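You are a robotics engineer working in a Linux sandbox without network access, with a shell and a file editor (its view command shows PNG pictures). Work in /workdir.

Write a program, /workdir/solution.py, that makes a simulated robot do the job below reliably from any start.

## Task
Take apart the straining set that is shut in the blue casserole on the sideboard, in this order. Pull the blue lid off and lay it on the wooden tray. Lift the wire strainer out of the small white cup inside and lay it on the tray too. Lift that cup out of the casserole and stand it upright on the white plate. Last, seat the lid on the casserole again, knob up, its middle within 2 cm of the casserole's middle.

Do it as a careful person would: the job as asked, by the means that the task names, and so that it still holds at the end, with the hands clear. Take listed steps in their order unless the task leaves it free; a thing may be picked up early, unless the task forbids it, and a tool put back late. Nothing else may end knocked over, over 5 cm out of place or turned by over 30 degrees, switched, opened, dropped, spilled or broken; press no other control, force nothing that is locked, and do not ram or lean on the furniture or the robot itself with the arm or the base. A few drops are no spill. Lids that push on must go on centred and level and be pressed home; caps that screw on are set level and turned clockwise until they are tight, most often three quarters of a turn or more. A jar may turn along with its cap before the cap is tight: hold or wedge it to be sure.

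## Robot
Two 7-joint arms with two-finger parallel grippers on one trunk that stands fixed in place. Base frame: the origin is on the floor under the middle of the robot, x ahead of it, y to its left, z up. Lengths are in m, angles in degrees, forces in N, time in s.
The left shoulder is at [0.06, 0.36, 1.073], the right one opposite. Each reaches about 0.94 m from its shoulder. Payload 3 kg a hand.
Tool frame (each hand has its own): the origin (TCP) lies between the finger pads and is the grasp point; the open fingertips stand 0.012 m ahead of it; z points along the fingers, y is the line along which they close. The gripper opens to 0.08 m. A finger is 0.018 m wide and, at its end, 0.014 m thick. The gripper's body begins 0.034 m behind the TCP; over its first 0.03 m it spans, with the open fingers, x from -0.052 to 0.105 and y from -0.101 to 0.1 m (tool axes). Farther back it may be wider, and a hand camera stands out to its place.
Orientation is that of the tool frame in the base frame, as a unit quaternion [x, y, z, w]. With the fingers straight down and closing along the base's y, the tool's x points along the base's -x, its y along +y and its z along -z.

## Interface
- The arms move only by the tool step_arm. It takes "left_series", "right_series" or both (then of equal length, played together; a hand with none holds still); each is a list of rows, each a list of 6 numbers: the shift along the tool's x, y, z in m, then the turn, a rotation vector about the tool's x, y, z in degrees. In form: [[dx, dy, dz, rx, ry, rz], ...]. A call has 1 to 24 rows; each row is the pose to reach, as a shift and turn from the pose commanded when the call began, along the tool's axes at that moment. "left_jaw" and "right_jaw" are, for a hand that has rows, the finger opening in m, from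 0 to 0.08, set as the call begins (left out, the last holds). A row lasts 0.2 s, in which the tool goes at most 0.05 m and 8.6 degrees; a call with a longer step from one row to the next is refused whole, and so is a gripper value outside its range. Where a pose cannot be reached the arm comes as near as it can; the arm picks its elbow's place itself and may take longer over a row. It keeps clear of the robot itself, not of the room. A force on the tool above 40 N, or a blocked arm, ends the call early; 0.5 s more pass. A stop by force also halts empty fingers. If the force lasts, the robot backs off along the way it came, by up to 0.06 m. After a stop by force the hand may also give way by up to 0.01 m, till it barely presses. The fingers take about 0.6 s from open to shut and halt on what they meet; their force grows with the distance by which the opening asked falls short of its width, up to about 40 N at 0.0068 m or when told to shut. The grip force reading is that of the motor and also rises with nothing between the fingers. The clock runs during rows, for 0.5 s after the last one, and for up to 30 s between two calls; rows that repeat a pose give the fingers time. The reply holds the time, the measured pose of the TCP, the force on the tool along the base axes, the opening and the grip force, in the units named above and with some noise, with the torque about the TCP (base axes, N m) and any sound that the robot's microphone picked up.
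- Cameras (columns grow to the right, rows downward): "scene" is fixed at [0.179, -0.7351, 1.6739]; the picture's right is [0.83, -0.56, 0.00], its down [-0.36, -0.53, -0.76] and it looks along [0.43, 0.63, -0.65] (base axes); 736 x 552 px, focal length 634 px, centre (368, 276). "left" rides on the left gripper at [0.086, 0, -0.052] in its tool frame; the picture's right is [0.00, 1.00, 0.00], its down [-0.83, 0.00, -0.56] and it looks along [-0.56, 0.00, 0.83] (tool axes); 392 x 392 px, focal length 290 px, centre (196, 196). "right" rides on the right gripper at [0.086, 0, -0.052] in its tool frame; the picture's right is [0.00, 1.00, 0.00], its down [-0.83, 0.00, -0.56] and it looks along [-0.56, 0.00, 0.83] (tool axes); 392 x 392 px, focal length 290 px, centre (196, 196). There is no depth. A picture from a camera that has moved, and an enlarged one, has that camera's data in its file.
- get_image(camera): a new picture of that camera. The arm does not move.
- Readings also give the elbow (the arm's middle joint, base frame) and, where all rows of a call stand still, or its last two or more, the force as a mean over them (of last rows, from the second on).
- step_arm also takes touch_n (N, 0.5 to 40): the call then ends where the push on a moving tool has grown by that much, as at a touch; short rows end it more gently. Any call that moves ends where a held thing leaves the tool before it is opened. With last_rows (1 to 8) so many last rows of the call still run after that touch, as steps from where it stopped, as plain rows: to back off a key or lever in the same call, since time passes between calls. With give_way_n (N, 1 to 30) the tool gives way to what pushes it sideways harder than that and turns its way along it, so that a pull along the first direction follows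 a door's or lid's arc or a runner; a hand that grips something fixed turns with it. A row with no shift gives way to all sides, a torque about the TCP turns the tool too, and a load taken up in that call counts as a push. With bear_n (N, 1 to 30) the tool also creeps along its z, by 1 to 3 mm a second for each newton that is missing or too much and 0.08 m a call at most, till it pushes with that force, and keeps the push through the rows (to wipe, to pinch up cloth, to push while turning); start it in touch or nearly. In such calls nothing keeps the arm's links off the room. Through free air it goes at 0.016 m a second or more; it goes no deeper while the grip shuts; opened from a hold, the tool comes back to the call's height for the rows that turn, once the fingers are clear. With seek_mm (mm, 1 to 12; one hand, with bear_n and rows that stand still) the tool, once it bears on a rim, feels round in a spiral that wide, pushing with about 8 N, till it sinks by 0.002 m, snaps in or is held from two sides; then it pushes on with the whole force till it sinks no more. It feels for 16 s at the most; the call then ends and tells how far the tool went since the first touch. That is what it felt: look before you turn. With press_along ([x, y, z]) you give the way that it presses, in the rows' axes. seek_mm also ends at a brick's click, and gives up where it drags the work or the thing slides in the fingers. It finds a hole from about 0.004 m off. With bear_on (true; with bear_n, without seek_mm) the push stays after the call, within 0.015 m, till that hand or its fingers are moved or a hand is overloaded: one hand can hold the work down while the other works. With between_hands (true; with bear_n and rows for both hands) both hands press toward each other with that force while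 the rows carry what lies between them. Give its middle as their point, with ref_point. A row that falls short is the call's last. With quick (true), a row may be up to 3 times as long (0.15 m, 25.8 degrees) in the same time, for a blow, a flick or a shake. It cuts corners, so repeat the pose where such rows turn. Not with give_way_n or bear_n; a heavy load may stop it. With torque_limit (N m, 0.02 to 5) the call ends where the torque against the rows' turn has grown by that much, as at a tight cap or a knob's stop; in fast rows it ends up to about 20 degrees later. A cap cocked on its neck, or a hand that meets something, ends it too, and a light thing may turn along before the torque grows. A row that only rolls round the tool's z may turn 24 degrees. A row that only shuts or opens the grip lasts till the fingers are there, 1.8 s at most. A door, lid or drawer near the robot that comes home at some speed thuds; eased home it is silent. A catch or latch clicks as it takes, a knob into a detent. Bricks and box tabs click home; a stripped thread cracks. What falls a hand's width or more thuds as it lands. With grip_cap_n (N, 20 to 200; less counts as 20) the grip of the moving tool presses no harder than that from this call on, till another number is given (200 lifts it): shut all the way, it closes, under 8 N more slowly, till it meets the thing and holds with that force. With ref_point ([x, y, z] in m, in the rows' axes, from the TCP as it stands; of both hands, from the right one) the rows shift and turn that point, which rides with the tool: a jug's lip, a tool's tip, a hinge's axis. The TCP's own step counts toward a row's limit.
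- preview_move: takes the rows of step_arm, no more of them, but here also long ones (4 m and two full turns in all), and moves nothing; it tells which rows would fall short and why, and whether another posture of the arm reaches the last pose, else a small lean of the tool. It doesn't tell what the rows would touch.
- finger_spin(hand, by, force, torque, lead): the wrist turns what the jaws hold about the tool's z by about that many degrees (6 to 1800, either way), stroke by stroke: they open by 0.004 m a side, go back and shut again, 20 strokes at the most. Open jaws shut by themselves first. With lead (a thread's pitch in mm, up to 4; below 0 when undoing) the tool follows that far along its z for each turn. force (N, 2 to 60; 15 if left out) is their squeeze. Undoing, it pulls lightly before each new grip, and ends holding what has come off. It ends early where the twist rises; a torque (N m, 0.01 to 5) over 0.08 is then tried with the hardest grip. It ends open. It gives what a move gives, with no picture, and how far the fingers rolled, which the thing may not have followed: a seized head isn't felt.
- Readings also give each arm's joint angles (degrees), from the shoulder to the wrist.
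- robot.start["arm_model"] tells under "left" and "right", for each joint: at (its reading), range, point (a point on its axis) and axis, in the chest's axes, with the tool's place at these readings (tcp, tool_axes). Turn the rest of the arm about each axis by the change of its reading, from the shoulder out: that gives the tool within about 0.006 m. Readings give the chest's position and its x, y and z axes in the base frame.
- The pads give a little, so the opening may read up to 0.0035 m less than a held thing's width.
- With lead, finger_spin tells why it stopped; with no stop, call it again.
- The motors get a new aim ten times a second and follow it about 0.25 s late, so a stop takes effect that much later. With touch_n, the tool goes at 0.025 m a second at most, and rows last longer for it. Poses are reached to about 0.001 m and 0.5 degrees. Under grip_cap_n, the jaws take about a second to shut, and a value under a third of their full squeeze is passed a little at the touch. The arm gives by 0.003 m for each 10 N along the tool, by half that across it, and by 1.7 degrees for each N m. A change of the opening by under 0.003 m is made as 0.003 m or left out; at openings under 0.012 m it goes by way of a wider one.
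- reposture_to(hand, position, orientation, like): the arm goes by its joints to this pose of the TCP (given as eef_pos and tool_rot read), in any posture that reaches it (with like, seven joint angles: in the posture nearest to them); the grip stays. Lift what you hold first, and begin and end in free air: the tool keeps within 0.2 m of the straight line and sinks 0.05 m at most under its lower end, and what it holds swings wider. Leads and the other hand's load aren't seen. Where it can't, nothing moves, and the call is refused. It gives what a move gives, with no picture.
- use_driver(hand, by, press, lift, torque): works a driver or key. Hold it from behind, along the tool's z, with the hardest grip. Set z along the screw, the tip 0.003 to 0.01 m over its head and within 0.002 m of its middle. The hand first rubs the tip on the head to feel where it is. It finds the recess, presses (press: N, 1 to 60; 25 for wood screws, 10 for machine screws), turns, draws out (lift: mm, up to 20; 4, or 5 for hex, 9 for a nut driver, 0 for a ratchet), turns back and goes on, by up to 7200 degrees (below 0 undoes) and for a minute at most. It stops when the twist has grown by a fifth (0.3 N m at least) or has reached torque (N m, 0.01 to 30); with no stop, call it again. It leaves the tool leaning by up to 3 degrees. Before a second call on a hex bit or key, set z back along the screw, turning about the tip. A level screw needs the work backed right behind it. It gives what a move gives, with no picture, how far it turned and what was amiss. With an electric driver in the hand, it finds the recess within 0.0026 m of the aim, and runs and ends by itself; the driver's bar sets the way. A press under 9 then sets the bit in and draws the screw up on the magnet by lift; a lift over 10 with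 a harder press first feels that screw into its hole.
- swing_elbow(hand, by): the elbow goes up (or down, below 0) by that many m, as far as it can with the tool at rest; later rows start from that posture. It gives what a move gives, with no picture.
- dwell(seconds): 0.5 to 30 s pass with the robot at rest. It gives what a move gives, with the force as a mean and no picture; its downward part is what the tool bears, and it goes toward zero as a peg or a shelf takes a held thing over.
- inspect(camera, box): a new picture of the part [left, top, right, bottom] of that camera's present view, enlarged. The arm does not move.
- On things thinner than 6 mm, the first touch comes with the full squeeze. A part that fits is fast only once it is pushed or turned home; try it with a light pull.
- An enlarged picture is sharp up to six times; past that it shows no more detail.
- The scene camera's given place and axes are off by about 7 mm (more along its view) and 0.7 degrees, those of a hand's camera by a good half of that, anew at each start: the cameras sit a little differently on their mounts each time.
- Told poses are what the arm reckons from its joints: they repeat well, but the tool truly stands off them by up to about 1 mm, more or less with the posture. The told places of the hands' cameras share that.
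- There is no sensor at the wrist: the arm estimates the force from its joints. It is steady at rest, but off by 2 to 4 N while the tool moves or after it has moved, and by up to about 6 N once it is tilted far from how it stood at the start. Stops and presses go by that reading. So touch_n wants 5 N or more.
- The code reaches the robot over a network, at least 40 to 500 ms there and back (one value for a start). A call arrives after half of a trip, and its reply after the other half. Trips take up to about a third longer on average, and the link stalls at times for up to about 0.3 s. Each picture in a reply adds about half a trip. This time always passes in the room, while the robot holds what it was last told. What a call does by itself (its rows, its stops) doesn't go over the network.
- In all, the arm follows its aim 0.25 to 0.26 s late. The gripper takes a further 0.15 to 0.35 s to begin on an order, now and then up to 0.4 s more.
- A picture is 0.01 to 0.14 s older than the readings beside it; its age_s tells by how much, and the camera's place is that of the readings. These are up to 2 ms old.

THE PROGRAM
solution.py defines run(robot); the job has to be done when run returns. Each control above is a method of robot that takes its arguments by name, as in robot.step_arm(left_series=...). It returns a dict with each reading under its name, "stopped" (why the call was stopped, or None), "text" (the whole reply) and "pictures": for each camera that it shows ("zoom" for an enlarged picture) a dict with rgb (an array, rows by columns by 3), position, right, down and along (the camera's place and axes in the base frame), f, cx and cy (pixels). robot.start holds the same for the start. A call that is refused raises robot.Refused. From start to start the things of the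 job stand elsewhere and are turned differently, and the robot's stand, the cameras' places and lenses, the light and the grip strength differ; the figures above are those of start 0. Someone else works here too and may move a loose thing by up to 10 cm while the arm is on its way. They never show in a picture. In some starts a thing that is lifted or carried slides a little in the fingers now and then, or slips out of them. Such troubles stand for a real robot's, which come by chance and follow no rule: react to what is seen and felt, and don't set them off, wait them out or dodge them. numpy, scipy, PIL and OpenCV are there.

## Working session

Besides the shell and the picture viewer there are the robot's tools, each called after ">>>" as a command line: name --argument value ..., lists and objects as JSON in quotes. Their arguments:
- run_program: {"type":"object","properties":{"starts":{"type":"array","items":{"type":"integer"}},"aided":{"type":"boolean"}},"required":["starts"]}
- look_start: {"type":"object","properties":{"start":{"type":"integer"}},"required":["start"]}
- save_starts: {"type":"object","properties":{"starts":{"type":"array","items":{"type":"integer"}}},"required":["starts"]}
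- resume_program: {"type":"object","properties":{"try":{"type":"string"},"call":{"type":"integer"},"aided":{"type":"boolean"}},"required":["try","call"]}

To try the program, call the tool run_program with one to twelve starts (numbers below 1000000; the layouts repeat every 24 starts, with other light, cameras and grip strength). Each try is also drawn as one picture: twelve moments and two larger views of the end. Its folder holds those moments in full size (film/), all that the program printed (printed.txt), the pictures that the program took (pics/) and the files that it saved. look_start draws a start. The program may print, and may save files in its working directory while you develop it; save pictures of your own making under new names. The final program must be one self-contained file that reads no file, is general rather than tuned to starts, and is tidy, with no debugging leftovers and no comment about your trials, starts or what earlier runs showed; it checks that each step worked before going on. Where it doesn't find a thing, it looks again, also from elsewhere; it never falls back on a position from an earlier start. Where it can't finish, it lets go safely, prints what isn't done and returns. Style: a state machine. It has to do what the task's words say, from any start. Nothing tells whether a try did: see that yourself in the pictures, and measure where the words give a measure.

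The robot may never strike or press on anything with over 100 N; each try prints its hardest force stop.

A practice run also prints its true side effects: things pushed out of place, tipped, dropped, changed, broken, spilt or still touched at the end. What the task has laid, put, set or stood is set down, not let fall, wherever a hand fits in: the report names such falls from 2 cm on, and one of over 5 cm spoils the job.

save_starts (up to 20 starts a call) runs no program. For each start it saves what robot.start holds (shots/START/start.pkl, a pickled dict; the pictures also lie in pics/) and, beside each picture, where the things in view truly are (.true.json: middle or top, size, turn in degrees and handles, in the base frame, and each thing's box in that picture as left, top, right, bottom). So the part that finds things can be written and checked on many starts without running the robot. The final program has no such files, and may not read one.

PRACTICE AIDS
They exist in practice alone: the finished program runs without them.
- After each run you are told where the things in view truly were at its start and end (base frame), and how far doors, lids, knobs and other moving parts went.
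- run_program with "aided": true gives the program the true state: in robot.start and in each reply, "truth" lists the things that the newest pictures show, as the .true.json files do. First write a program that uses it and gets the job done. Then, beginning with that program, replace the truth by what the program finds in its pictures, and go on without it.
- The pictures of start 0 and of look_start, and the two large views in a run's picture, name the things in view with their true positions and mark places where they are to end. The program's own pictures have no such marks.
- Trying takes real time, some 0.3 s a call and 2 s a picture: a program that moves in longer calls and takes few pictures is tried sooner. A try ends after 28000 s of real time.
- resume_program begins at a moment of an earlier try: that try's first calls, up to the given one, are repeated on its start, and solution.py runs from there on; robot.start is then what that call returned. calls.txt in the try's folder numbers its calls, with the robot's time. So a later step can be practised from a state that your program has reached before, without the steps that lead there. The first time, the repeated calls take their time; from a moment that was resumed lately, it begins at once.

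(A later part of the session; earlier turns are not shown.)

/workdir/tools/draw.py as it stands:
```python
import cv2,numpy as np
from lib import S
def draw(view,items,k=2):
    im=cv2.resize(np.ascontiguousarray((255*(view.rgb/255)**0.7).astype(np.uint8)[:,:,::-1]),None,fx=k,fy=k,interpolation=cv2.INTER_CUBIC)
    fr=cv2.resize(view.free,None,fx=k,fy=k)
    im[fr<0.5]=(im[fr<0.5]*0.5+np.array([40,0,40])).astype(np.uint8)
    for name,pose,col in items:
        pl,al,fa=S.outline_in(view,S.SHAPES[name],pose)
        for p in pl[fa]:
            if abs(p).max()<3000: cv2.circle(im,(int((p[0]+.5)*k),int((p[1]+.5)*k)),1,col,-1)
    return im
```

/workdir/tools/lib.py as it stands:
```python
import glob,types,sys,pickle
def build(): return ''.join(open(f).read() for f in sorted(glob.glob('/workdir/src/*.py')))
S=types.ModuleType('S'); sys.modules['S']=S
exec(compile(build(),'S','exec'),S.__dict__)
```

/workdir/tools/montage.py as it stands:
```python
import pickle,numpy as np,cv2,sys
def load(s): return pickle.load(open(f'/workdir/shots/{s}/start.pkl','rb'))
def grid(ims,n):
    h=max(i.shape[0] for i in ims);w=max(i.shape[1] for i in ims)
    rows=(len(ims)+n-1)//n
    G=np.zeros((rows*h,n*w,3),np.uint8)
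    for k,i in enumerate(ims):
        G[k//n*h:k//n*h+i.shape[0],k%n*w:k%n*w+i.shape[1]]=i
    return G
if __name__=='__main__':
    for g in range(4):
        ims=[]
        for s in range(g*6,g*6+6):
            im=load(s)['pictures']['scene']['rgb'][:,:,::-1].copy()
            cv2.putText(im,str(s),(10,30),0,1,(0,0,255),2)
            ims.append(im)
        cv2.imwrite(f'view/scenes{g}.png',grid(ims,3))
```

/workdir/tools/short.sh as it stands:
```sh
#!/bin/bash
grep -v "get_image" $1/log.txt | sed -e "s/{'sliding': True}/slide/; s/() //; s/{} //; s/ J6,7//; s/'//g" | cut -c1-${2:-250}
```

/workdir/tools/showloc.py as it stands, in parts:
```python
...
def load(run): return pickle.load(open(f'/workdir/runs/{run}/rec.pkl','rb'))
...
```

```bash
cd /workdir && for s in 4 1 3 20; do echo "#### $s"; grep -B3 "TROUBLE" runs/007_start$s/log.txt | grep -v get_image | sed -e "s/{'sliding': True}/slide/; s/() //; s/{} //; s/ J6,7//; s/'//g" | cut -c1-230 | head -48; tail -1 runs/007_start$s/log.txt; done
```

```text
#### 4
  LOCATE cup views [43, 44, 45] r 0.12 -> ok [0.7140 0.3351 0.8808 | -1.6 11.1 -16.0] score 0.72 sup 0.90 seen 3.00 true [0.71, 0.33, 0.858] [0.818, 0.898] tilt 17 err 4.0 5.1 0.4s
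  LOCATE plate views [43, 44, 45] r 0.12 slide -> ok [0.7499 0.3905 0.8400 | 0.0 0.0 0.0] score 2.18 sup 0.92 seen 3.00 true [0.751, 0.392, 0.83] [0.82, 0.841] tilt 0 err -1.1 -1.5 0.3s
!! TROUBLE check Trouble(the cup does not rest well on the plate)
MB 279.976 cpu 34.161860402
#### 1
  HELD lid thought [0.6807 -0.2199 0.9646 | 9.9 -0.1 -0.0] true [0.68, -0.22, 0.985] [0.955, 1.016] 0 -94.0
  LOCATE casserole views [56, 57, 58] r 0.12 slide -> MISS [0.6822 -0.2226 0.9310 | 0.0 0.0 0.0] score 0.18 sup 0.91 seen 0.65 true [0.681, -0.22, 0.876] [0.82, 0.931] tilt 0 err 1.2 -2.6 0.4s
!! TROUBLE carry Trouble(the casserole is no longer where it was)
--
  HELD lid thought [0.6805 -0.2203 0.9648 | 9.9 0.1 -0.1] true [0.681, -0.22, 0.986] [0.955, 1.017] 0 -91.0
  LOCATE casserole views [66, 67, 68] r 0.12 slide -> MISS [0.6805 -0.2218 0.9310 | 0.0 0.0 0.0] score 0.19 sup 0.86 seen 0.68 true [0.681, -0.22, 0.876] [0.82, 0.931] tilt 0 err -0.5 -1.8 0.4s
!! TROUBLE carry Trouble(the casserole is no longer where it was)
--
  #216 t445.4 right rows 10 {touch_n: 7.0} pos [0.6675, -0.6585, 0.8789] F [0.5, -1.1, -1.2] T [0.13, 0.03, -0.12] w 0.0756 g 0 [47.8, -4.1] 
  #217 t447.7 right rows 5 {right_jaw: 0.0} pos [0.6678, -0.6579, 0.878] F [1.9, -0.9, -0.3] T [-0.39, 0.16, -0.29] w 0.0409 g 37 [47.8, -3.8] 
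  #218 t449.8 right rows 13 pos [0.6683, -0.6583, 0.9467] F [1.5, -1.4, -2.3] T [-0.09, 0.22, -0.01] w 0.0234 g 0 [55.0, -3.7] STOP row 7 (right hand): the held thing left the tool; the commanded 
!! TROUBLE grasp Trouble(the right hand was stopped: stopped in row 7 (right hand): the held thing left the tool; the commanded pose is now the measured one)
MB 286.348 cpu 37.211825099
#### 3
  LOCATE strainer views [29, 30, 31] r 0.12 -> ok [0.6789 -0.1613 0.9038 | 90.4 22.3 -10.1] score 1.10 sup 0.73 seen 3.00 true [0.678, -0.116, 0.89] [0.854, 0.925] tilt 8 err 0.9 -45.3 2.4s
  LOCATE casserole views [29, 30, 31] r 0.12 slide -> ok [0.7220 -0.1198 0.9310 | 0.0 0.0 0.0] score 0.75 sup 0.93 seen 2.75 true [0.723, -0.12, 0.876] [0.82, 0.931] tilt 0 err -1.0 0.2 0.3s
  LOCATE cup views [29, 30, 31] r 0.12 slide -> ok [0.6768 -0.1190 0.8720 | 0.0 0.0 0.0] score 0.47 sup 0.66 seen 3.00 true [0.678, -0.12, 0.849] [0.826, 0.872] tilt 0 err -1.2 1.0 0.2s
!! TROUBLE look Trouble(no hand has room or reach to lay the strainer on the tray)
--
  HELD lid thought [0.7228 -0.1200 0.9646 | 20.0 -0.1 -0.4] true [0.723, -0.12, 0.985] [0.954, 1.017] 1 -90.0
  LOCATE casserole views [64, 65, 66] r 0.12 slide -> MISS [0.7449 -0.1271 0.9310 | 0.0 0.0 0.0] score 0.10 sup 0.34 seen 0.49 true [0.723, -0.12, 0.876] [0.82, 0.931] tilt 0 err 21.9 -7.1 0.4s
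!! TROUBLE carry Trouble(the casserole is no longer where it was)
--
  HELD lid thought [0.7224 -0.1199 0.9656 | 19.9 0.0 0.0] true [0.722, -0.12, 0.987] [0.956, 1.019] 1 -90.0
  LOCATE casserole views [74, 75, 76] r 0.12 slide -> MISS [0.7219 -0.1183 0.9310 | 0.0 0.0 0.0] score 0.20 sup 0.83 seen 0.75 true [0.723, -0.12, 0.876] [0.82, 0.931] tilt 0 err -1.1 1.7 0.3s
!! TROUBLE carry Trouble(the casserole is no longer where it was)
--
  #232 t433.6 right rows 11 {touch_n: 7.0} pos [0.7427, -0.6057, 0.8774] F [0.3, 0.9, 0.0] T [-0.02, -0.09, 0.12] w 0.0765 g 0 [55.8, 9.0] 
  #233 t435.7 right rows 5 {right_jaw: 0.0} pos [0.7427, -0.6057, 0.8775] F [-0.1, 0.4, -0.2] T [-0.02, -0.15, 0.08] w 0.0405 g 39 [55.8, 9.0] 
  #234 t437.3 right rows 13 pos [0.7424, -0.606, 0.9361] F [0.3, -1.3, 0.1] T [0.25, -0.03, 0.1] w 0.0000 g 25 [61.3, 8.5] STOP row 6 (right hand): the held thing left the tool; the commanded 
!! TROUBLE grasp Trouble(the right hand was stopped: stopped in row 6 (right hand): the held thing left the tool; the commanded pose is now the measured one)
MB 282.292 cpu 42.839299909
#### 20
  LOCATE tray views [13] r 0.06 {sliding: True, rough: True} -> MISS [0.9706 -0.1416 0.8200 | 53.5 0.0 0.0] score 0.02 sup 0.40 seen 0.03 true [0.973, -0.249, 0.851] [0.82, 0.882] tilt 0 err -2.4 107.4 0.1s
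  LOCATE tray views [14] r 0.06 {sliding: True, rough: True} -> MISS [0.9525 -0.2665 0.8200 | 47.2 0.0 0.0] score 0.00 sup 0.00 seen 0.00 true [0.973, -0.249, 0.851] [0.82, 0.882] tilt 0 err -20.5 -17.5 0.1s
  LOCATE tray views [15] r 0.06 {sliding: True, rough: True} -> ok [1.0149 -0.2111 0.8200 | 42.3 0.0 0.0] score 1.83 sup 0.88 seen 0.50 true [0.973, -0.249, 0.851] [0.82, 0.882] tilt 0 err 41.9 37.9 0.2s
!! TROUBLE calibrate Trouble(the pictures do not agree)
--
  LOCATE tray views [29] r 0.06 {sliding: True, rough: True} -> MISS [0.9404 -0.1898 0.8200 | 58.5 0.0 0.0] score 0.02 sup 0.00 seen 0.03 true [0.973, -0.249, 0.851] [0.82, 0.882] tilt 0 err -32.6 59.2 0.2s
  LOCATE tray views [30] r 0.06 {sliding: True, rough: True} -> MISS [0.9456 -0.2610 0.8200 | 42.0 0.0 0.0] score 0.00 sup 0.00 seen 0.00 true [0.973, -0.249, 0.851] [0.82, 0.882] tilt 0 err -27.4 -12.0 0.1s
  LOCATE tray views [31] r 0.06 {sliding: True, rough: True} -> ok [1.0068 -0.2296 0.8200 | 42.0 0.0 0.0] score 1.85 sup 0.83 seen 0.50 true [0.973, -0.249, 0.851] [0.82, 0.882] tilt 0 err 33.8 19.4 0.2s
!! TROUBLE calibrate Trouble(the pictures do not agree)
--
  #98 t178.2 right rows 7 pos [0.6038, 0.1185, 1.0534] F [0.5, -3.9, 2.1] T [0.27, 0.0, -0.05] w 0.0801 g 0 [29.4, -38.8] 
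  LOCATE lid views [53] r 0.12 slide -> MISS [0.5756 0.0542 0.9341 | 0.0 -0.1 -0.1] score 0.68 sup 0.11 seen 0.23 true [0.603, 0.118, 0.954] [0.924, 0.985] tilt 0 err -27.4 -63.8 0.2s
!! TROUBLE grasp Trouble(the lid is no longer where it was)
--
     text [right hand out of reach, approached as far as the arm can: row 1 (row 1: the arm is stretched; short by 0.001 m and 6.0 degrees)]
  #161 t300.8 right rows 24 pos [0.8296, -0.3664, 1.0031] F [-1.1, -2.5, -0.4] T [0.43, -0.16, -0.05] w 0.0163 g 45 [97.6, -110.8] 
     text [right hand out of reach, approached as far as the arm can: row 1 (row 1: the arm is stretched; short by 0.001 m and 6.0 degrees)]
!! TROUBLE carry Trouble(the right hand did not get to its place)
--
  LOCATE cup views [98, 99, 100] r 0.12 -> ok [0.3858 0.2845 0.8693 | 0.2 4.8 4.1] score 0.68 sup 0.95 seen 3.00 true [0.384, 0.284, 0.847] [0.824, 0.87] tilt 0 err 1.8 0.5 0.3s
  LOCATE plate views [98, 99, 100] r 0.12 slide -> ok [0.3842 0.2814 0.8400 | 0.0 0.0 0.0] score 2.20 sup 0.98 seen 3.00 true [0.384, 0.281, 0.83] [0.82, 0.841] tilt 0 err 0.2 0.4 0.5s
!! TROUBLE check Trouble(the cup does not rest well on the plate)
--
     text [right hand out of reach, approached as far as the arm can: row 1 (row 1: the arm would meet the other arm; short by 0.029 m and 1.0 degrees)]
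  #259 t515.9 right rows 1 pos [0.3448, 0.279, 1.0157] F [-1.2, -1.1, 0.7] T [0.27, -0.05, -0.04] w 0.0296 g 0 [62.4, 10.5] 
     text [right hand out of reach, approached as far as the arm can: row 1 (row 1: the arm would meet the other arm; short by 0.029 m and 1.0 degrees)]
!! TROUBLE grasp Trouble(the right hand did not get to its place)
--
     text [right hand out of reach, approached as far as the arm can: row 1 (row 1: the arm would meet the other arm; short by 0.029 m and 1.0 degrees)]
  #274 t543.5 right rows 1 pos [0.3465, 0.2794, 1.016] F [-0.5, -1.5, 0.9] T [0.2, -0.08, -0.04] w 0.0296 g 0 [62.6, 11.4] 
     text [right hand out of reach, approached as far as the arm can: row 1 (row 1: the arm would meet the other arm; short by 0.029 m and 1.0 degrees)]
!! TROUBLE grasp Trouble(the right hand did not get to its place)
--
     text [right hand out of reach, approached as far as the arm can: row 1 (row 1: the arm would meet the other arm; short by 0.028 m and 1.0 degrees)]
  #289 t571.3 right rows 1 pos [0.3446, 0.2811, 1.0158] F [-0.7, -2.6, 0.6] T [0.39, -0.03, -0.02] w 0.0296 g 0 [63.0, 11.1] 
     text [right hand out of reach, approached as far as the arm can: row 1 (row 1: the arm would meet the other arm; short by 0.028 m and 1.0 degrees)]
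!! TROUBLE grasp Trouble(the right hand did not get to its place)
--
     text [right hand out of reach, approached as far as the arm can: row 1 (row 1: the arm would meet the other arm; short by 0.029 m and 1.0 degrees)]
  #304 t599.0 right rows 1 pos [0.3429, 0.2801, 1.0155] F [-1.6, -1.4, 0.8] T [0.3, -0.17, -0.03] w 0.0296 g 0 [63.1, 12.1] 
     text [right hand out of reach, approached as far as the arm can: row 1 (row 1: the arm would meet the other arm; short by 0.029 m and 1.0 degrees)]
!! TROUBLE grasp Trouble(the right hand did not get to its place)
--
     text [right hand out of reach, approached as far as the arm can: row 1 (row 1: the arm would meet the other arm; short by 0.03 m and 2.0 degrees)]
  #319 t626.5 right rows 1 pos [0.3424, 0.2786, 1.0148] F [-2.1, -1.9, 2.0] T [0.33, -0.35, 0.0] w 0.0296 g 0 [62.7, 12.9] 
     text [right hand out of reach, approached as far as the arm can: row 1 (row 1: the arm would meet the other arm; short by 0.03 m and 2.0 degrees)]
!! TROUBLE grasp Trouble(the right hand did not get to its place)
--
MB 299.792 cpu 57.424420349
```

```bash
cd /workdir && bash tools/short.sh runs/007_start4 250 | sed -n '/LOOK stand the cup/,/LOOK seat/p' | head -60
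```

```text
== LOOK stand the cup on the plate t=188
  #101 t192.8 right rows 8 pos [0.3027, -0.325, 1.2514] F [0.6, -2.3, -0.3] T [0.42, -0.02, -0.15] w 0.0800 g 0 [88.6, -57.1] 
  #102 t196.1 left rows 11 pos [0.607, 0.0931, 1.0694] F [-1.2, 1.2, 1.1] T [-0.09, -0.37, -0.01] w 0.0800 g 0 [70.0, -51.4] 
  #104 t198.9 left rows 8 pos [0.5687, 0.0668, 1.0691] F [1.2, 0.3, -0.1] T [0.03, -0.05, -0.12] w 0.0800 g 0 [73.1, -1.2] 
  #106 t201.6 left rows 8 pos [0.5657, 0.022, 1.0678] F [-0.8, 2.0, 0.0] T [-0.27, -0.15, -0.05] w 0.0800 g 0 [70.0, 48.2] 
  LOCATE cup views [36, 37, 38] r 0.12 -> ok [0.6141 0.0393 0.8729 | -0.0 0.0 0.6] score 0.71 sup 0.93 seen 3.00 true [0.615, 0.04, 0.849] [0.826, 0.872] tilt 0 err -0.9 -0.7 0.2s
  LOCATE casserole views [36, 37, 38] r 0.12 slide -> ok [0.6592 0.0398 0.9310 | 0.0 0.0 0.0] score 0.71 sup 0.94 seen 2.46 true [0.66, 0.04, 0.876] [0.82, 0.931] tilt 0 err -0.8 -0.2 0.3s
  plan left cost 2.8 hold [0.0425 0.0000 -0.0070 | -90.0 -12.0 180.0] grasp [0.6545 0.0262 0.8657 | -108.0 -11.4 179.8] release [0.7292 0.3586 0.8630 | 150.0 -12.0 180.0] rest [0.7505 0.3954 0.8700 | -120.0 0.0 0.0]
== GRASP stand the cup on the plate t=202
  #108 t205.2 left rows 5 {left_jaw: 0.03} pos [0.5649, 0.0219, 1.0676] F [0.0, -0.1, 1.4] T [-0.03, -0.07, -0.1] w 0.0304 g 0 [70.0, 48.1] 
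  #109 t207.6 left rows 8 pos [0.6546, 0.0268, 1.0046] F [-1.9, 1.6, 1.3] T [-0.06, -0.18, -0.05] w 0.0304 g 0 [62.7, 86.9] 
  LOCATE cup views [39] r 0.12 slide -> ok [0.6134 0.0383 0.8729 | -0.0 0.0 0.6] score 0.78 sup 0.67 seen 1.00 true [0.615, 0.04, 0.849] [0.826, 0.872] tilt 0 err -1.6 -1.7 0.1s
  #111 t213.6 left rows 24 {touch_n: 7.0} pos [0.655, 0.027, 0.8861] F [-1.0, 1.4, 0.8] T [-0.14, -0.09, 0.11] w 0.0304 g 0 [50.3, 82.4] 
  #112 t216.5 left rows 11 {touch_n: 7.0} pos [0.6545, 0.0258, 0.8655] F [0.3, 3.0, -0.5] T [-0.4, -0.16, -0.04] w 0.0304 g 0 [48.0, 81.1] 
  #113 t218.7 left rows 5 {left_jaw: 0.0} pos [0.6547, 0.0259, 0.8664] F [1.0, 1.8, 2.3] T [-0.41, -0.48, -0.04] w 0.0064 g 39 [47.3, 80.9] 
  #114 t222.2 left rows 14 pos [0.6549, 0.026, 1.0043] F [-0.1, 0.8, -1.7] T [-0.1, -0.04, -0.17] w 0.0061 g 39 [63.0, 86.6] 
== CARRY stand the cup on the plate t=222
  #115 t226.0 left rows 15 pos [0.7281, 0.3594, 1.0043] F [-1.1, -1.4, -0.9] T [0.22, -0.46, -0.08] w 0.0061 g 38 [77.0, -30.9] 
  HELD cup thought [0.7490 0.3964 1.0113 | -119.5 -0.0 0.1] true [0.708, 0.324, 0.985] [0.959, 1.011] 3 -177.0
  LOCATE plate views [40, 41, 42] r 0.12 slide -> ok [0.7516 0.3958 0.8400 | 0.0 0.0 0.0] score 2.02 sup 0.80 seen 2.28 true [0.752, 0.395, 0.83] [0.82, 0.841] tilt 0 err -0.4 0.8 0.6s
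  plan left cost 2.8 hold [0.0425 0.0000 -0.0070 | -90.0 -12.0 180.0] grasp [0.6545 0.0262 0.8657 | -108.0 -11.4 179.8] release [0.7292 0.3586 0.8630 | 150.0 -12.0 180.0] rest [0.7505 0.3954 0.8700 | -120.0 0.0 0.0]
== SET_DOWN stand the cup on the plate t=226
  #119 t233.2 left rows 24 {touch_n: 7.0} pos [0.7293, 0.3585, 0.8878] F [0.5, 0.4, -0.1] T [-0.04, -0.13, -0.01] w 0.0061 g 39 [64.1, -30.8] 
  #120 t234.2 left rows 1 {touch_n: 7.0} pos [0.7294, 0.3587, 0.8838] F [-2.8, 0.8, 0.7] T [-0.08, -0.45, -0.1] w 0.0061 g 39 [64.3, -31.3] 
  #121 t236.8 left rows 11 {touch_n: 7.0} pos [0.7291, 0.3584, 0.8725] F [-0.7, 0.2, 1.6] T [-0.12, -0.22, 0.07] w 0.0061 g 40 [63.1, -31.1] STOP row 10 (left hand): the force on the tool changed by as much as 
  #122 t238.3 left rows 5 {touch_n: 7.0} pos [0.7293, 0.3586, 0.8713] F [0.7, -0.6, 2.5] T [0.05, -0.1, 0.18] w 0.0061 g 40 [63.5, -31.3] STOP row 4 (left hand): the force on the tool changed by as much as w
  #123 t239.5 left rows 2 pos [0.7289, 0.3581, 0.8712] F [-1.5, -0.8, 4.9] T [-0.03, -0.09, 0.09] w 0.0061 g 39 [63.0, -31.0] 
  #124 t242.0 left rows 5 {left_jaw: 0.03} pos [0.7291, 0.3586, 0.8708] F [-1.9, 0.4, -0.1] T [0.09, -0.4, -0.01] w 0.0301 g 0 [63.2, -31.1] 
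  #125 t243.4 left rows 3 pos [0.7286, 0.3584, 0.8899] F [-1.7, 0.4, 0.7] T [0.02, -0.28, -0.03] w 0.0301 g 0 [64.2, -30.7] 
  #126 t245.1 left rows 5 pos [0.7287, 0.3582, 1.0048] F [-0.6, 0.4, -0.1] T [-0.03, -0.19, 0.04] w 0.0301 g 0 [76.7, -30.6] 
== CHECK stand the cup on the plate t=245
  #127 t247.5 left rows 5 {left_jaw: 0.08} pos [0.7287, 0.3582, 1.005] F [-0.2, -0.1, 0.4] T [0.03, -0.12, 0.05] w 0.0800 g 0 [76.6, -30.7] 
  #128 t248.8 left rows 3 pos [0.7304, 0.4165, 1.0793] F [-0.6, -1.7, 0.4] T [0.17, -0.14, -0.16] w 0.0800 g 0 [84.3, -50.7] 
  #130 t251.6 left rows 8 pos [0.6746, 0.3905, 1.0656] F [0.0, -0.9, 0.1] T [0.1, -0.15, -0.25] w 0.0800 g 0 [64.9, -2.3] 
  #132 t254.3 left rows 8 pos [0.7184, 0.3528, 1.075] F [-1.3, 1.3, -0.5] T [-0.19, -0.33, -0.04] w 0.0800 g 0 [76.4, 45.4] 
  LOCATE cup views [43, 44, 45] r 0.12 -> ok [0.7140 0.3351 0.8808 | -1.6 11.1 -16.0] score 0.72 sup 0.90 seen 3.00 true [0.71, 0.33, 0.858] [0.818, 0.898] tilt 17 err 4.0 5.1 0.4s
  LOCATE plate views [43, 44, 45] r 0.12 slide -> ok [0.7499 0.3905 0.8400 | 0.0 0.0 0.0] score 2.18 sup 0.92 seen 3.00 true [0.751, 0.392, 0.83] [0.82, 0.841] tilt 0 err -1.1 -1.5 0.3s
!! TROUBLE check Trouble(the cup does not rest well on the plate)
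== RECOVER stand the cup on the plate t=254
== LOOK stand the cup on the plate t=254
  #134 t257.5 left rows 8 pos [0.6686, 0.3871, 1.0362] F [-1.9, 2.0, 1.4] T [-0.17, -0.35, 0.07] w 0.0800 g 0 [60.1, -2.9] 
  LOCATE plate views [46] r 0.12 -> ok [0.7489 0.3894 0.8400 | 0.0 0.0 0.0] score 1.97 sup 0.83 seen 1.00 true [0.751, 0.392, 0.83] [0.82, 0.841] tilt 0 err -2.1 -2.6 0.1s
  #136 t260.4 left rows 8 pos [0.6819, 0.3771, 1.0775] F [-0.7, 0.3, -1.1] T [-0.06, -0.09, 0.0] w 0.0800 g 0 [72.0, -52.9] 
  #138 t263.1 left rows 8 pos [0.6612, 0.3366, 1.0767] F [0.8, 0.5, 1.8] T [0.04, -0.24, -0.01] w 0.0800 g 0 [74.7, -2.2] 
  #140 t265.9 left rows 8 pos [0.6783, 0.2961, 1.0762] F [-2.3, 0.9, -0.3] T [-0.05, -0.36, 0.07] w 0.0800 g 0 [73.2, 47.3] 
  LOCATE cup views [47, 48, 49] r 0.12 -> ok [0.7149 0.3358 0.8769 | -1.4 9.4 -15.4] score 0.71 sup 0.86 seen 3.00 true [0.71, 0.33, 0.858] [0.818, 0.898] tilt 17 err 4.9 5.8 0.2s
  LOCATE plate views [47, 48, 49] r 0.12 slide -> ok [0.7494 0.3901 0.8400 | 0.0 0.0 0.0] score 2.21 sup 0.89 seen 3.00 true [0.751, 0.392, 0.83] [0.82, 0.841] tilt 0 err -1.6 -1.9 0.3s
  plan left cost 0.4 hold [0.0425 0.0000 -0.0070 | -90.0 0.0 180.0] grasp [0.7189 0.2931 0.8806 | -175.5 -10.9 -165.7] release [0.7489 0.3469 0.8630 | 180.0 0.0 180.0] rest [0.7489 0.3894 0.8700 | -90.0 0.0 0.0]
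== GRASP stand the cup on the plate t=266
  #142 t269.2 left rows 5 {left_jaw: 0.03} pos [0.6785, 0.2962, 1.0768] F [-1.2, 1.6, 0.0] T [-0.11, -0.21, 0.08] w 0.0301 g 0 [73.1, 47.0] 
  #143 t271.4 left rows 7 pos [0.7195, 0.2926, 1.0056] F [0.5, 1.9, 1.4] T [-0.14, -0.21, -0.06] w 0.0301 g 0 [76.0, -1.0] 
  LOCATE cup views [50] r 0.12 slide -> ok [0.7140 0.3348 0.8769 | -1.4 9.4 -15.4] score 0.76 sup 0.79 seen 1.00 true [0.71, 0.33, 0.858] [0.818, 0.898] tilt 17 err 4.0 4.8 0.1s
  #145 t277.0 left rows 22 {touch_n: 7.0} pos [0.7177, 0.2986, 0.8994] F [-0.1, 0.7, 1.0] T [-0.09, -0.21, -0.1] w 0.0301 g 0 [64.5, -5.9] 
  #146 t279.8 left rows 10 {touch_n: 7.0} pos [0.7189, 0.2929, 0.8811] F [-0.1, 1.2, 1.8] T [-0.08, -0.24, -0.02] w 0.0301 g 0 [62.7, -6.0] 
  #147 t281.9 left rows 5 {left_jaw: 0.0} pos [0.7197, 0.2935, 0.8838] F [-1.0, 4.3, 6.1] T [0.22, -0.32, -0.1] w 0.0064 g 39 [62.6, -5.0] 
  #148 t285.3 left rows 13 pos [0.7188, 0.2935, 1.0024] F [-0.9, 2.4, -3.2] T [-0.28, -0.18, -0.06] w 0.0061 g 38 [75.5, -1.7] 
== CARRY stand the cup on the plate t=285
  #149 t286.6 left rows 3 pos [0.7488, 0.3471, 1.0048] F [-0.5, -2.5, -0.7] T [-0.01, -0.25, -0.17] w 0.0061 g 40 [63.2, -3.7] 
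  HELD cup thought [0.7486 0.3896 1.0115 | -89.8 -0.3 0.1] true [0.749, 0.387, 0.987] [0.96, 1.014] 4 172.0
  LOCATE plate views [51, 52, 53] r 0.12 slide -> ok [0.7495 0.3912 0.8400 | 0.0 0.0 0.0] score 2.08 sup 0.91 seen 2.03 true [0.751, 0.391, 0.83] [0.82, 0.841] tilt 0 err -1.5 0.2 0.4s
```

```bash
cd /workdir && python3 - <<'E'
import sys; sys.path.insert(0,'tools')
from showloc import *
R=load('007_start4')
for i in (36,38,39,40,41,42,43):
    d=R['views'][i]
    print(i,d['camera'],d['call'],[(t['name'],t['centre'],t['yaw'],t['tilt']) for t in d['truth'] if t['name'] in('ramekin','casserole')])
ims=[cv2.resize(R['views'][i]['picture']['rgb'][...,::-1],(620,620)) for i in (39,41,42)]
cv2.imwrite('view/m.png',G(ims,3))
E
sed -n '108,116p' runs/007_start4/calls.txt | cut -c1-260
```

```text
36 left 103 [('ramekin', [0.615, 0.04, 0.849], -90.0, 0), ('casserole', [0.66, 0.04, 0.876], -90.0, 0)]
38 left 107 [('ramekin', [0.615, 0.04, 0.849], -90.0, 0), ('casserole', [0.66, 0.04, 0.876], -90.0, 0)]
39 left 110 [('ramekin', [0.615, 0.04, 0.849], -90.0, 0), ('casserole', [0.66, 0.04, 0.876], -90.0, 0)]
40 scene 116 [('ramekin', [0.707, 0.325, 0.985], -177.0, 3), ('casserole', [0.66, 0.04, 0.876], -90.0, 0)]
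41 left 117 [('ramekin', [0.708, 0.324, 0.985], -177.0, 3), ('casserole', [0.66, 0.04, 0.876], -90.0, 0)]
42 right 118 [('ramekin', [0.708, 0.324, 0.985], -177.0, 3), ('casserole', [0.66, 0.04, 0.876], -90.0, 0)]
43 left 129 [('ramekin', [0.71, 0.33, 0.858], 179.0, 17), ('casserole', [0.66, 0.04, 0.876], -90.0, 0)]
108 205.2 s step_arm
109 207.6 s step_arm
110 207.8 s get_image
111 213.6 s step_arm
112 216.5 s step_arm
113 218.7 s step_arm
114 222.2 s step_arm
115 226.0 s step_arm
116 226.2 s get_image
```

View /workdir/view/m.png

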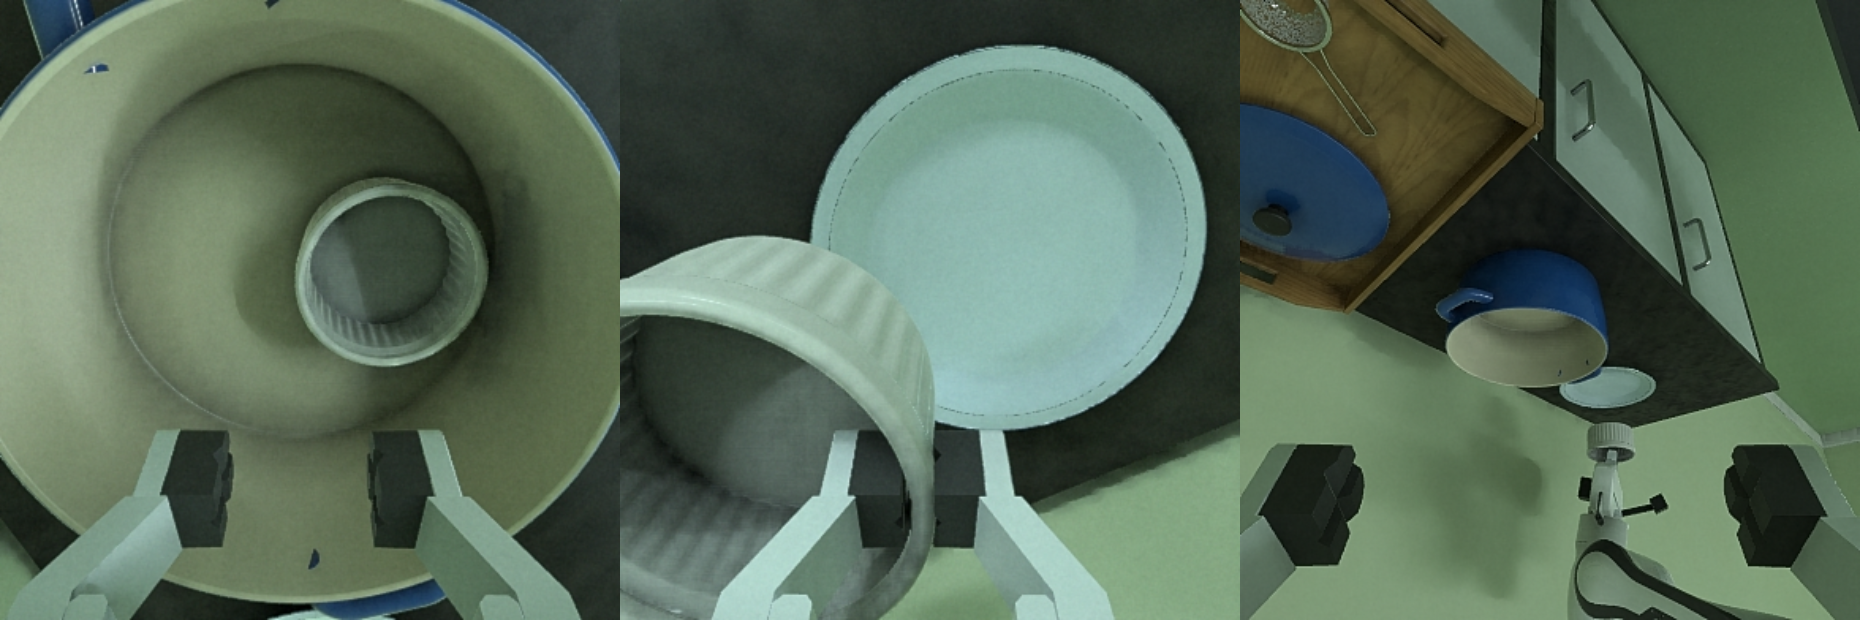

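```bash
cd /workdir && bash tools/short.sh runs/007_start20 200 | sed -n '/CALIBRATE/,/TROUBLE/p' | grep "LOCATE.*ok\|TROUBLE" | sed 's/r 0.06 {sliding: True, rough: True}//; s/true \[.*tilt//' | head -42; grep mounts runs/007_*/log.txt | cut -c1-250; bash tools/short.sh runs/007_start20 250 | sed -n '/LOOK lay the strainer/,/TROUBLE/p' | grep -v "LOCATE" | tail -24
```

```text
  LOCATE lid views [3]  -> ok [0.5067 0.1443 0.9335 | 0.0 0.0 0.0] score 0.75 sup 0.52 seen 0.27  0 err -96.3 26.3 0.2s
  LOCATE lid views [4]  -> ok [0.6206 0.1371 0.9335 | 0.0 0.0 0.0] score 1.01 sup 0.94 seen 0.40  0 err 17.6 19.1 0.3s
  LOCATE lid views [5]  -> ok [0.6057 0.1245 0.9335 | 0.0 0.0 0.0] score 1.19 sup 0.54 seen 1.00  0 err 2.7 6.5 0.2s
  LOCATE lid views [6]  -> ok [0.6010 0.1232 0.9335 | 0.0 0.0 0.0] score 1.17 sup 0.51 seen 1.00  0 err -2.0 5.2 0.1s
  LOCATE lid views [7]  -> ok [0.5990 0.1196 0.9335 | 0.0 0.0 0.0] score 1.23 sup 0.55 seen 1.00  0 err -4.0 1.6 0.2s
  LOCATE lid views [8]  -> ok [0.6177 0.0746 0.9335 | 0.0 0.0 0.0] score 0.81 sup 0.44 seen 0.32  0 err 14.7 -43.4 0.3s
  LOCATE lid views [12]  -> ok [0.6064 0.1240 0.9335 | 0.0 0.0 0.0] score 1.14 sup 0.48 seen 1.00  0 err 3.4 6.0 0.1s
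  LOCATE lid views [13]  -> ok [0.6024 0.1192 0.9335 | 0.0 0.0 0.0] score 1.14 sup 0.51 seen 1.00  0 err -0.6 1.2 0.2s
  LOCATE lid views [14]  -> ok [0.5984 0.1202 0.9335 | 0.0 0.0 0.0] score 1.15 sup 0.48 seen 1.00  0 err -4.6 2.2 0.1s
  LOCATE lid views [15]  -> ok [0.6190 0.1369 0.9335 | 0.0 0.0 0.0] score 1.04 sup 0.82 seen 1.00  0 err 16.0 18.9 0.3s
  LOCATE plate views [3]  -> ok [0.3812 0.2847 0.8400 | 0.0 0.0 0.0] score 1.96 sup 0.55 seen 1.00  0 err -2.8 3.7 0.2s
  LOCATE plate views [5]  -> ok [0.3870 0.2870 0.8400 | 0.0 0.0 0.0] score 1.35 sup 1.00 seen 0.25  0 err 3.0 6.0 0.2s
  LOCATE plate views [7]  -> ok [0.3814 0.2865 0.8400 | 0.0 0.0 0.0] score 1.42 sup 0.84 seen 0.32  0 err -2.6 5.5 0.2s
  LOCATE plate views [12]  -> ok [0.3838 0.2844 0.8400 | 0.0 0.0 0.0] score 1.34 sup 1.00 seen 0.25  0 err -0.2 3.4 0.2s
  LOCATE plate views [13]  -> ok [0.3843 0.2852 0.8400 | 0.0 0.0 0.0] score 1.54 sup 0.88 seen 0.40  0 err 0.3 4.2 0.1s
  LOCATE plate views [14]  -> ok [0.3845 0.2852 0.8400 | 0.0 0.0 0.0] score 1.28 sup 0.53 seen 0.53  0 err 0.5 4.2 0.2s
  LOCATE tray views [4]  -> ok [1.0153 -0.2107 0.8200 | 42.3 0.0 0.0] score 1.83 sup 0.89 seen 0.50  0 err 42.3 38.3 0.
  LOCATE tray views [8]  -> ok [1.0147 -0.2113 0.8200 | 42.4 0.0 0.0] score 1.83 sup 0.86 seen 0.50  0 err 41.7 37.7 0.
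  LOCATE tray views [9]  -> ok [0.9951 -0.2461 0.8200 | 41.9 0.0 0.0] score 1.72 sup 0.70 seen 0.49  0 err 22.1 2.9 0.2
  LOCATE tray views [10]  -> ok [1.0057 -0.2300 0.8200 | 41.9 0.0 0.0] score 1.68 sup 0.83 seen 0.49  0 err 32.7 19.0 0
  LOCATE tray views [11]  -> ok [0.9943 -0.2310 0.8200 | 42.1 0.0 0.0] score 1.83 sup 1.00 seen 0.34  0 err 21.3 18.0 0
  LOCATE tray views [15]  -> ok [1.0149 -0.2111 0.8200 | 42.3 0.0 0.0] score 1.83 sup 0.88 seen 0.50  0 err 41.9 37.9 0
!! TROUBLE calibrate Trouble(the pictures do not agree)
  LOCATE lid views [20]  -> ok [0.6117 0.1153 0.9335 | 0.0 0.0 0.0] score 1.02 sup 0.97 seen 0.48  0 err 8.7 -2.7 0.2s
  LOCATE lid views [21]  -> ok [0.6049 0.1196 0.9335 | 0.0 0.0 0.0] score 1.38 sup 0.94 seen 1.00  0 err 1.9 1.6 0.2s
  LOCATE lid views [22]  -> ok [0.6041 0.1193 0.9335 | 0.0 0.0 0.0] score 1.40 sup 0.96 seen 1.00  0 err 1.1 1.3 0.1s
  LOCATE lid views [23]  -> ok [0.6043 0.1197 0.9335 | 0.0 0.0 0.0] score 1.46 sup 0.96 seen 1.00  0 err 1.3 1.7 0.1s
  LOCATE lid views [24]  -> ok [0.6133 0.1168 0.9335 | 0.0 0.0 0.0] score 0.80 sup 0.86 seen 0.26  0 err 10.3 -1.2 0.2s
  LOCATE lid views [28]  -> ok [0.6035 0.1182 0.9335 | 0.0 0.0 0.0] score 1.18 sup 0.54 seen 1.00  0 err 0.5 0.2 0.1s
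  LOCATE lid views [29]  -> ok [0.6033 0.1200 0.9335 | 0.0 0.0 0.0] score 1.19 sup 0.60 seen 1.00  0 err 0.3 2.0 0.1s
  LOCATE lid views [30]  -> ok [0.6020 0.1201 0.9335 | 0.0 0.0 0.0] score 1.21 sup 0.61 seen 1.00  0 err -1.0 2.1 0.1s
  LOCATE lid views [31]  -> ok [0.6109 0.1154 0.9335 | 0.0 0.0 0.0] score 0.92 sup 0.79 seen 1.00  0 err 7.9 -2.6 0.1s
  LOCATE plate views [19]  -> ok [0.3843 0.2815 0.8400 | 0.0 0.0 0.0] score 2.05 sup 1.00 seen 1.00  0 err 0.3 0.5 0.1s
  LOCATE plate views [21]  -> ok [0.3863 0.2823 0.8400 | 0.0 0.0 0.0] score 1.36 sup 1.00 seen 0.25  0 err 2.3 1.3 0.1s
  LOCATE plate views [23]  -> ok [0.3855 0.2804 0.8400 | 0.0 0.0 0.0] score 1.42 sup 0.83 seen 0.30  0 err 1.5 -0.6 0.1s
  LOCATE plate views [28]  -> ok [0.3841 0.2805 0.8400 | 0.0 0.0 0.0] score 1.34 sup 1.00 seen 0.25  0 err 0.1 -0.5 0.1s
  LOCATE plate views [29]  -> ok [0.3850 0.2822 0.8400 | 0.0 0.0 0.0] score 1.56 sup 0.78 seen 0.38  0 err 1.0 1.2 0.1s
  LOCATE plate views [30]  -> ok [0.3850 0.2839 0.8400 | 0.0 0.0 0.0] score 1.34 sup 0.59 seen 0.57  0 err 1.0 2.9 0.1s
  LOCATE tray views [20]  -> ok [1.0068 -0.2296 0.8200 | 42.0 0.0 0.0] score 1.85 sup 0.83 seen 0.50  0 err 33.8 19.4 0
  LOCATE tray views [24]  -> ok [1.0071 -0.2293 0.8200 | 42.0 0.0 0.0] score 1.84 sup 0.79 seen 0.50  0 err 34.1 19.7 0
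  LOCATE tray views [25]  -> ok [0.9990 -0.2481 0.8200 | 42.3 0.0 0.0] score 1.72 sup 0.73 seen 0.49  0 err 26.0 0.9 0.
  LOCATE tray views [26]  -> ok [1.0079 -0.2300 0.8200 | 42.3 0.0 0.0] score 1.67 sup 0.76 seen 0.50  0 err 34.9 19.0 0
runs/007_start1/log.txt:  mounts {'scene': '[0.0001 0.0027 -0.0086 | 0.2 -0.6 -0.5]', 'left': '[0.0011 -0.0008 -0.0043 | 0.3 0.4 0.2]', 'right': '[0.0025 0.0005 -0.0039 | 0.2 0.2 -0.7]'}
runs/007_start20/log.txt:  mounts {'scene': '[-0.0019 0.0180 -0.0194 | 0.7 -0.1 0.1]', 'left': '[-0.0031 0.0005 0.0092 | -0.5 -0.1 0.1]', 'right': '[-0.0008 -0.0044 0.0116 | 0.1 0.2 -0.0]'}
runs/007_start3/log.txt:  mounts {'scene': '[-0.0017 -0.0041 -0.0027 | -0.8 0.2 -0.1]', 'left': '[-0.0011 0.0008 -0.0013 | 0.4 0.1 -0.1]', 'right': '[0.0002 -0.0009 0.0038 | -0.5 0.0 -0.2]'}
runs/007_start4/log.txt:  mounts {'scene': '[0.0024 -0.0012 -0.0149 | -0.2 -0.8 -0.0]', 'left': '[0.0021 0.0064 0.0008 | -0.4 0.1 -0.0]', 'right': '[0.0003 -0.0015 0.0051 | -0.2 -0.0 -0.7]'}
  #220 t437.0 left rows 7 pos [0.5851, 0.1269, 1.0052] F [0.6, -0.7, -0.7] T [0.28, -0.01, 0.13] w 0.0301 g 0 [83.2, -3.9] 
  #222 t443.1 left rows 24 {touch_n: 7.0} pos [0.5853, 0.1271, 0.8878] F [-1.1, 0.6, -0.2] T [-0.07, -0.28, 0.19] w 0.0301 g 0 [70.4, -7.3] 
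  #223 t445.9 left rows 10 {touch_n: 7.0} pos [0.5847, 0.1272, 0.8682] F [-1.7, 0.3, 0.0] T [0.1, -0.35, 0.17] w 0.0301 g 0 [68.5, -7.4] 
  #224 t448.2 left rows 5 {left_jaw: 0.0} pos [0.5847, 0.1263, 0.8703] F [-2.0, -0.1, 3.0] T [-0.28, -0.14, 0.06] w 0.0060 g 45 [68.8, -7.9] 
  #225 t451.8 left rows 14 pos [0.5847, 0.1271, 1.0036] F [0.0, -0.3, -2.3] T [0.26, -0.1, 0.13] w 0.0054 g 45 [82.5, -3.0] 
== CARRY stand the cup on the plate t=452
  #226 t455.0 left rows 12 pos [0.3856, 0.3228, 1.0064] F [-0.1, 0.6, -2.7] T [0.13, -0.01, 0.14] w 0.0054 g 45 [73.7, 22.1] 
  HELD cup thought [0.3854 0.2803 1.0132 | 89.7 -0.3 0.2] true [0.384, 0.283, 0.983] [0.955, 1.01] 5 -29.0
  plan left cost 2.4 hold [0.0425 0.0000 -0.0070 | 90.0 -18.0 -180.0] grasp [0.5851 0.1271 0.8684 | 162.5 -20.1 178.4] release [0.3849 0.3233 0.8630 | 180.0 -18.0 180.0] rest [0.3849 0.2808 0.8700 | 90.0 0.0 0.0]
== SET_DOWN stand the cup on the plate t=455
  #230 t462.4 left rows 24 {touch_n: 7.0} pos [0.3853, 0.3236, 0.8876] F [-1.4, 0.4, -2.1] T [0.25, -0.19, 0.3] w 0.0054 g 45 [49.6, 13.8] 
  #231 t463.5 left rows 1 {touch_n: 7.0} pos [0.3844, 0.3229, 0.8828] F [-1.3, 0.3, -1.8] T [0.26, -0.29, 0.28] w 0.0054 g 45 [49.1, 13.4] 
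  #232 t466.1 left rows 10 {touch_n: 7.0} pos [0.3854, 0.3227, 0.8707] F [-1.5, 1.2, 0.8] T [0.01, -0.26, 0.23] w 0.0054 g 45 [45.9, 10.0] STOP row 9 (left hand): the force on the tool changed by as much as w
  #233 t467.8 left rows 4 {touch_n: 7.0} pos [0.3861, 0.3228, 0.87] F [0.4, 0.5, 0.9] T [-0.14, -0.36, 0.22] w 0.0054 g 45 [45.8, 10.2] STOP row 4 (left hand): the force on the tool changed by as much as w
  #234 t469.0 left rows 2 pos [0.3863, 0.3231, 0.8697] F [-0.2, 2.4, 4.2] T [-0.47, -0.39, 0.16] w 0.0054 g 45 [45.8, 10.1] 
  #235 t472.2 left rows 5 {left_jaw: 0.03} pos [0.3858, 0.3236, 0.8706] F [-0.1, 0.5, 0.0] T [-0.06, -0.25, 0.1] w 0.0304 g 0 [45.9, 10.2] 
  #236 t473.6 left rows 3 pos [0.3854, 0.3233, 0.8874] F [-0.6, 0.2, -1.3] T [0.04, -0.16, -0.07] w 0.0304 g 0 [49.8, 14.0] 
  #237 t475.5 left rows 5 pos [0.3858, 0.3228, 1.0056] F [-0.5, -0.4, -1.2] T [0.1, -0.07, 0.06] w 0.0304 g 0 [73.3, 21.9] 
== CHECK stand the cup on the plate t=476
  #238 t478.3 left rows 5 {left_jaw: 0.08} pos [0.3856, 0.3226, 1.0052] F [-0.7, -0.3, -1.1] T [0.09, -0.1, 0.09] w 0.0801 g 0 [73.4, 21.8] 
  #239 t481.2 left rows 10 pos [0.3623, 0.3272, 1.0734] F [0.5, 0.3, -0.2] T [0.19, -0.08, 0.08] w 0.0801 g 0 [82.8, -24.5] 
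  #241 t484.1 left rows 8 pos [0.3359, 0.2933, 1.0736] F [0.4, 1.3, 0.6] T [-0.01, 0.06, 0.18] w 0.0801 g 0 [79.7, 19.8] 
  #243 t487.0 left rows 8 pos [0.3431, 0.2495, 1.073] F [-0.7, 0.5, 0.8] T [0.08, 0.03, 0.14] w 0.0801 g 0 [70.8, 63.2] 
!! TROUBLE check Trouble(the cup does not rest well on the plate)
```

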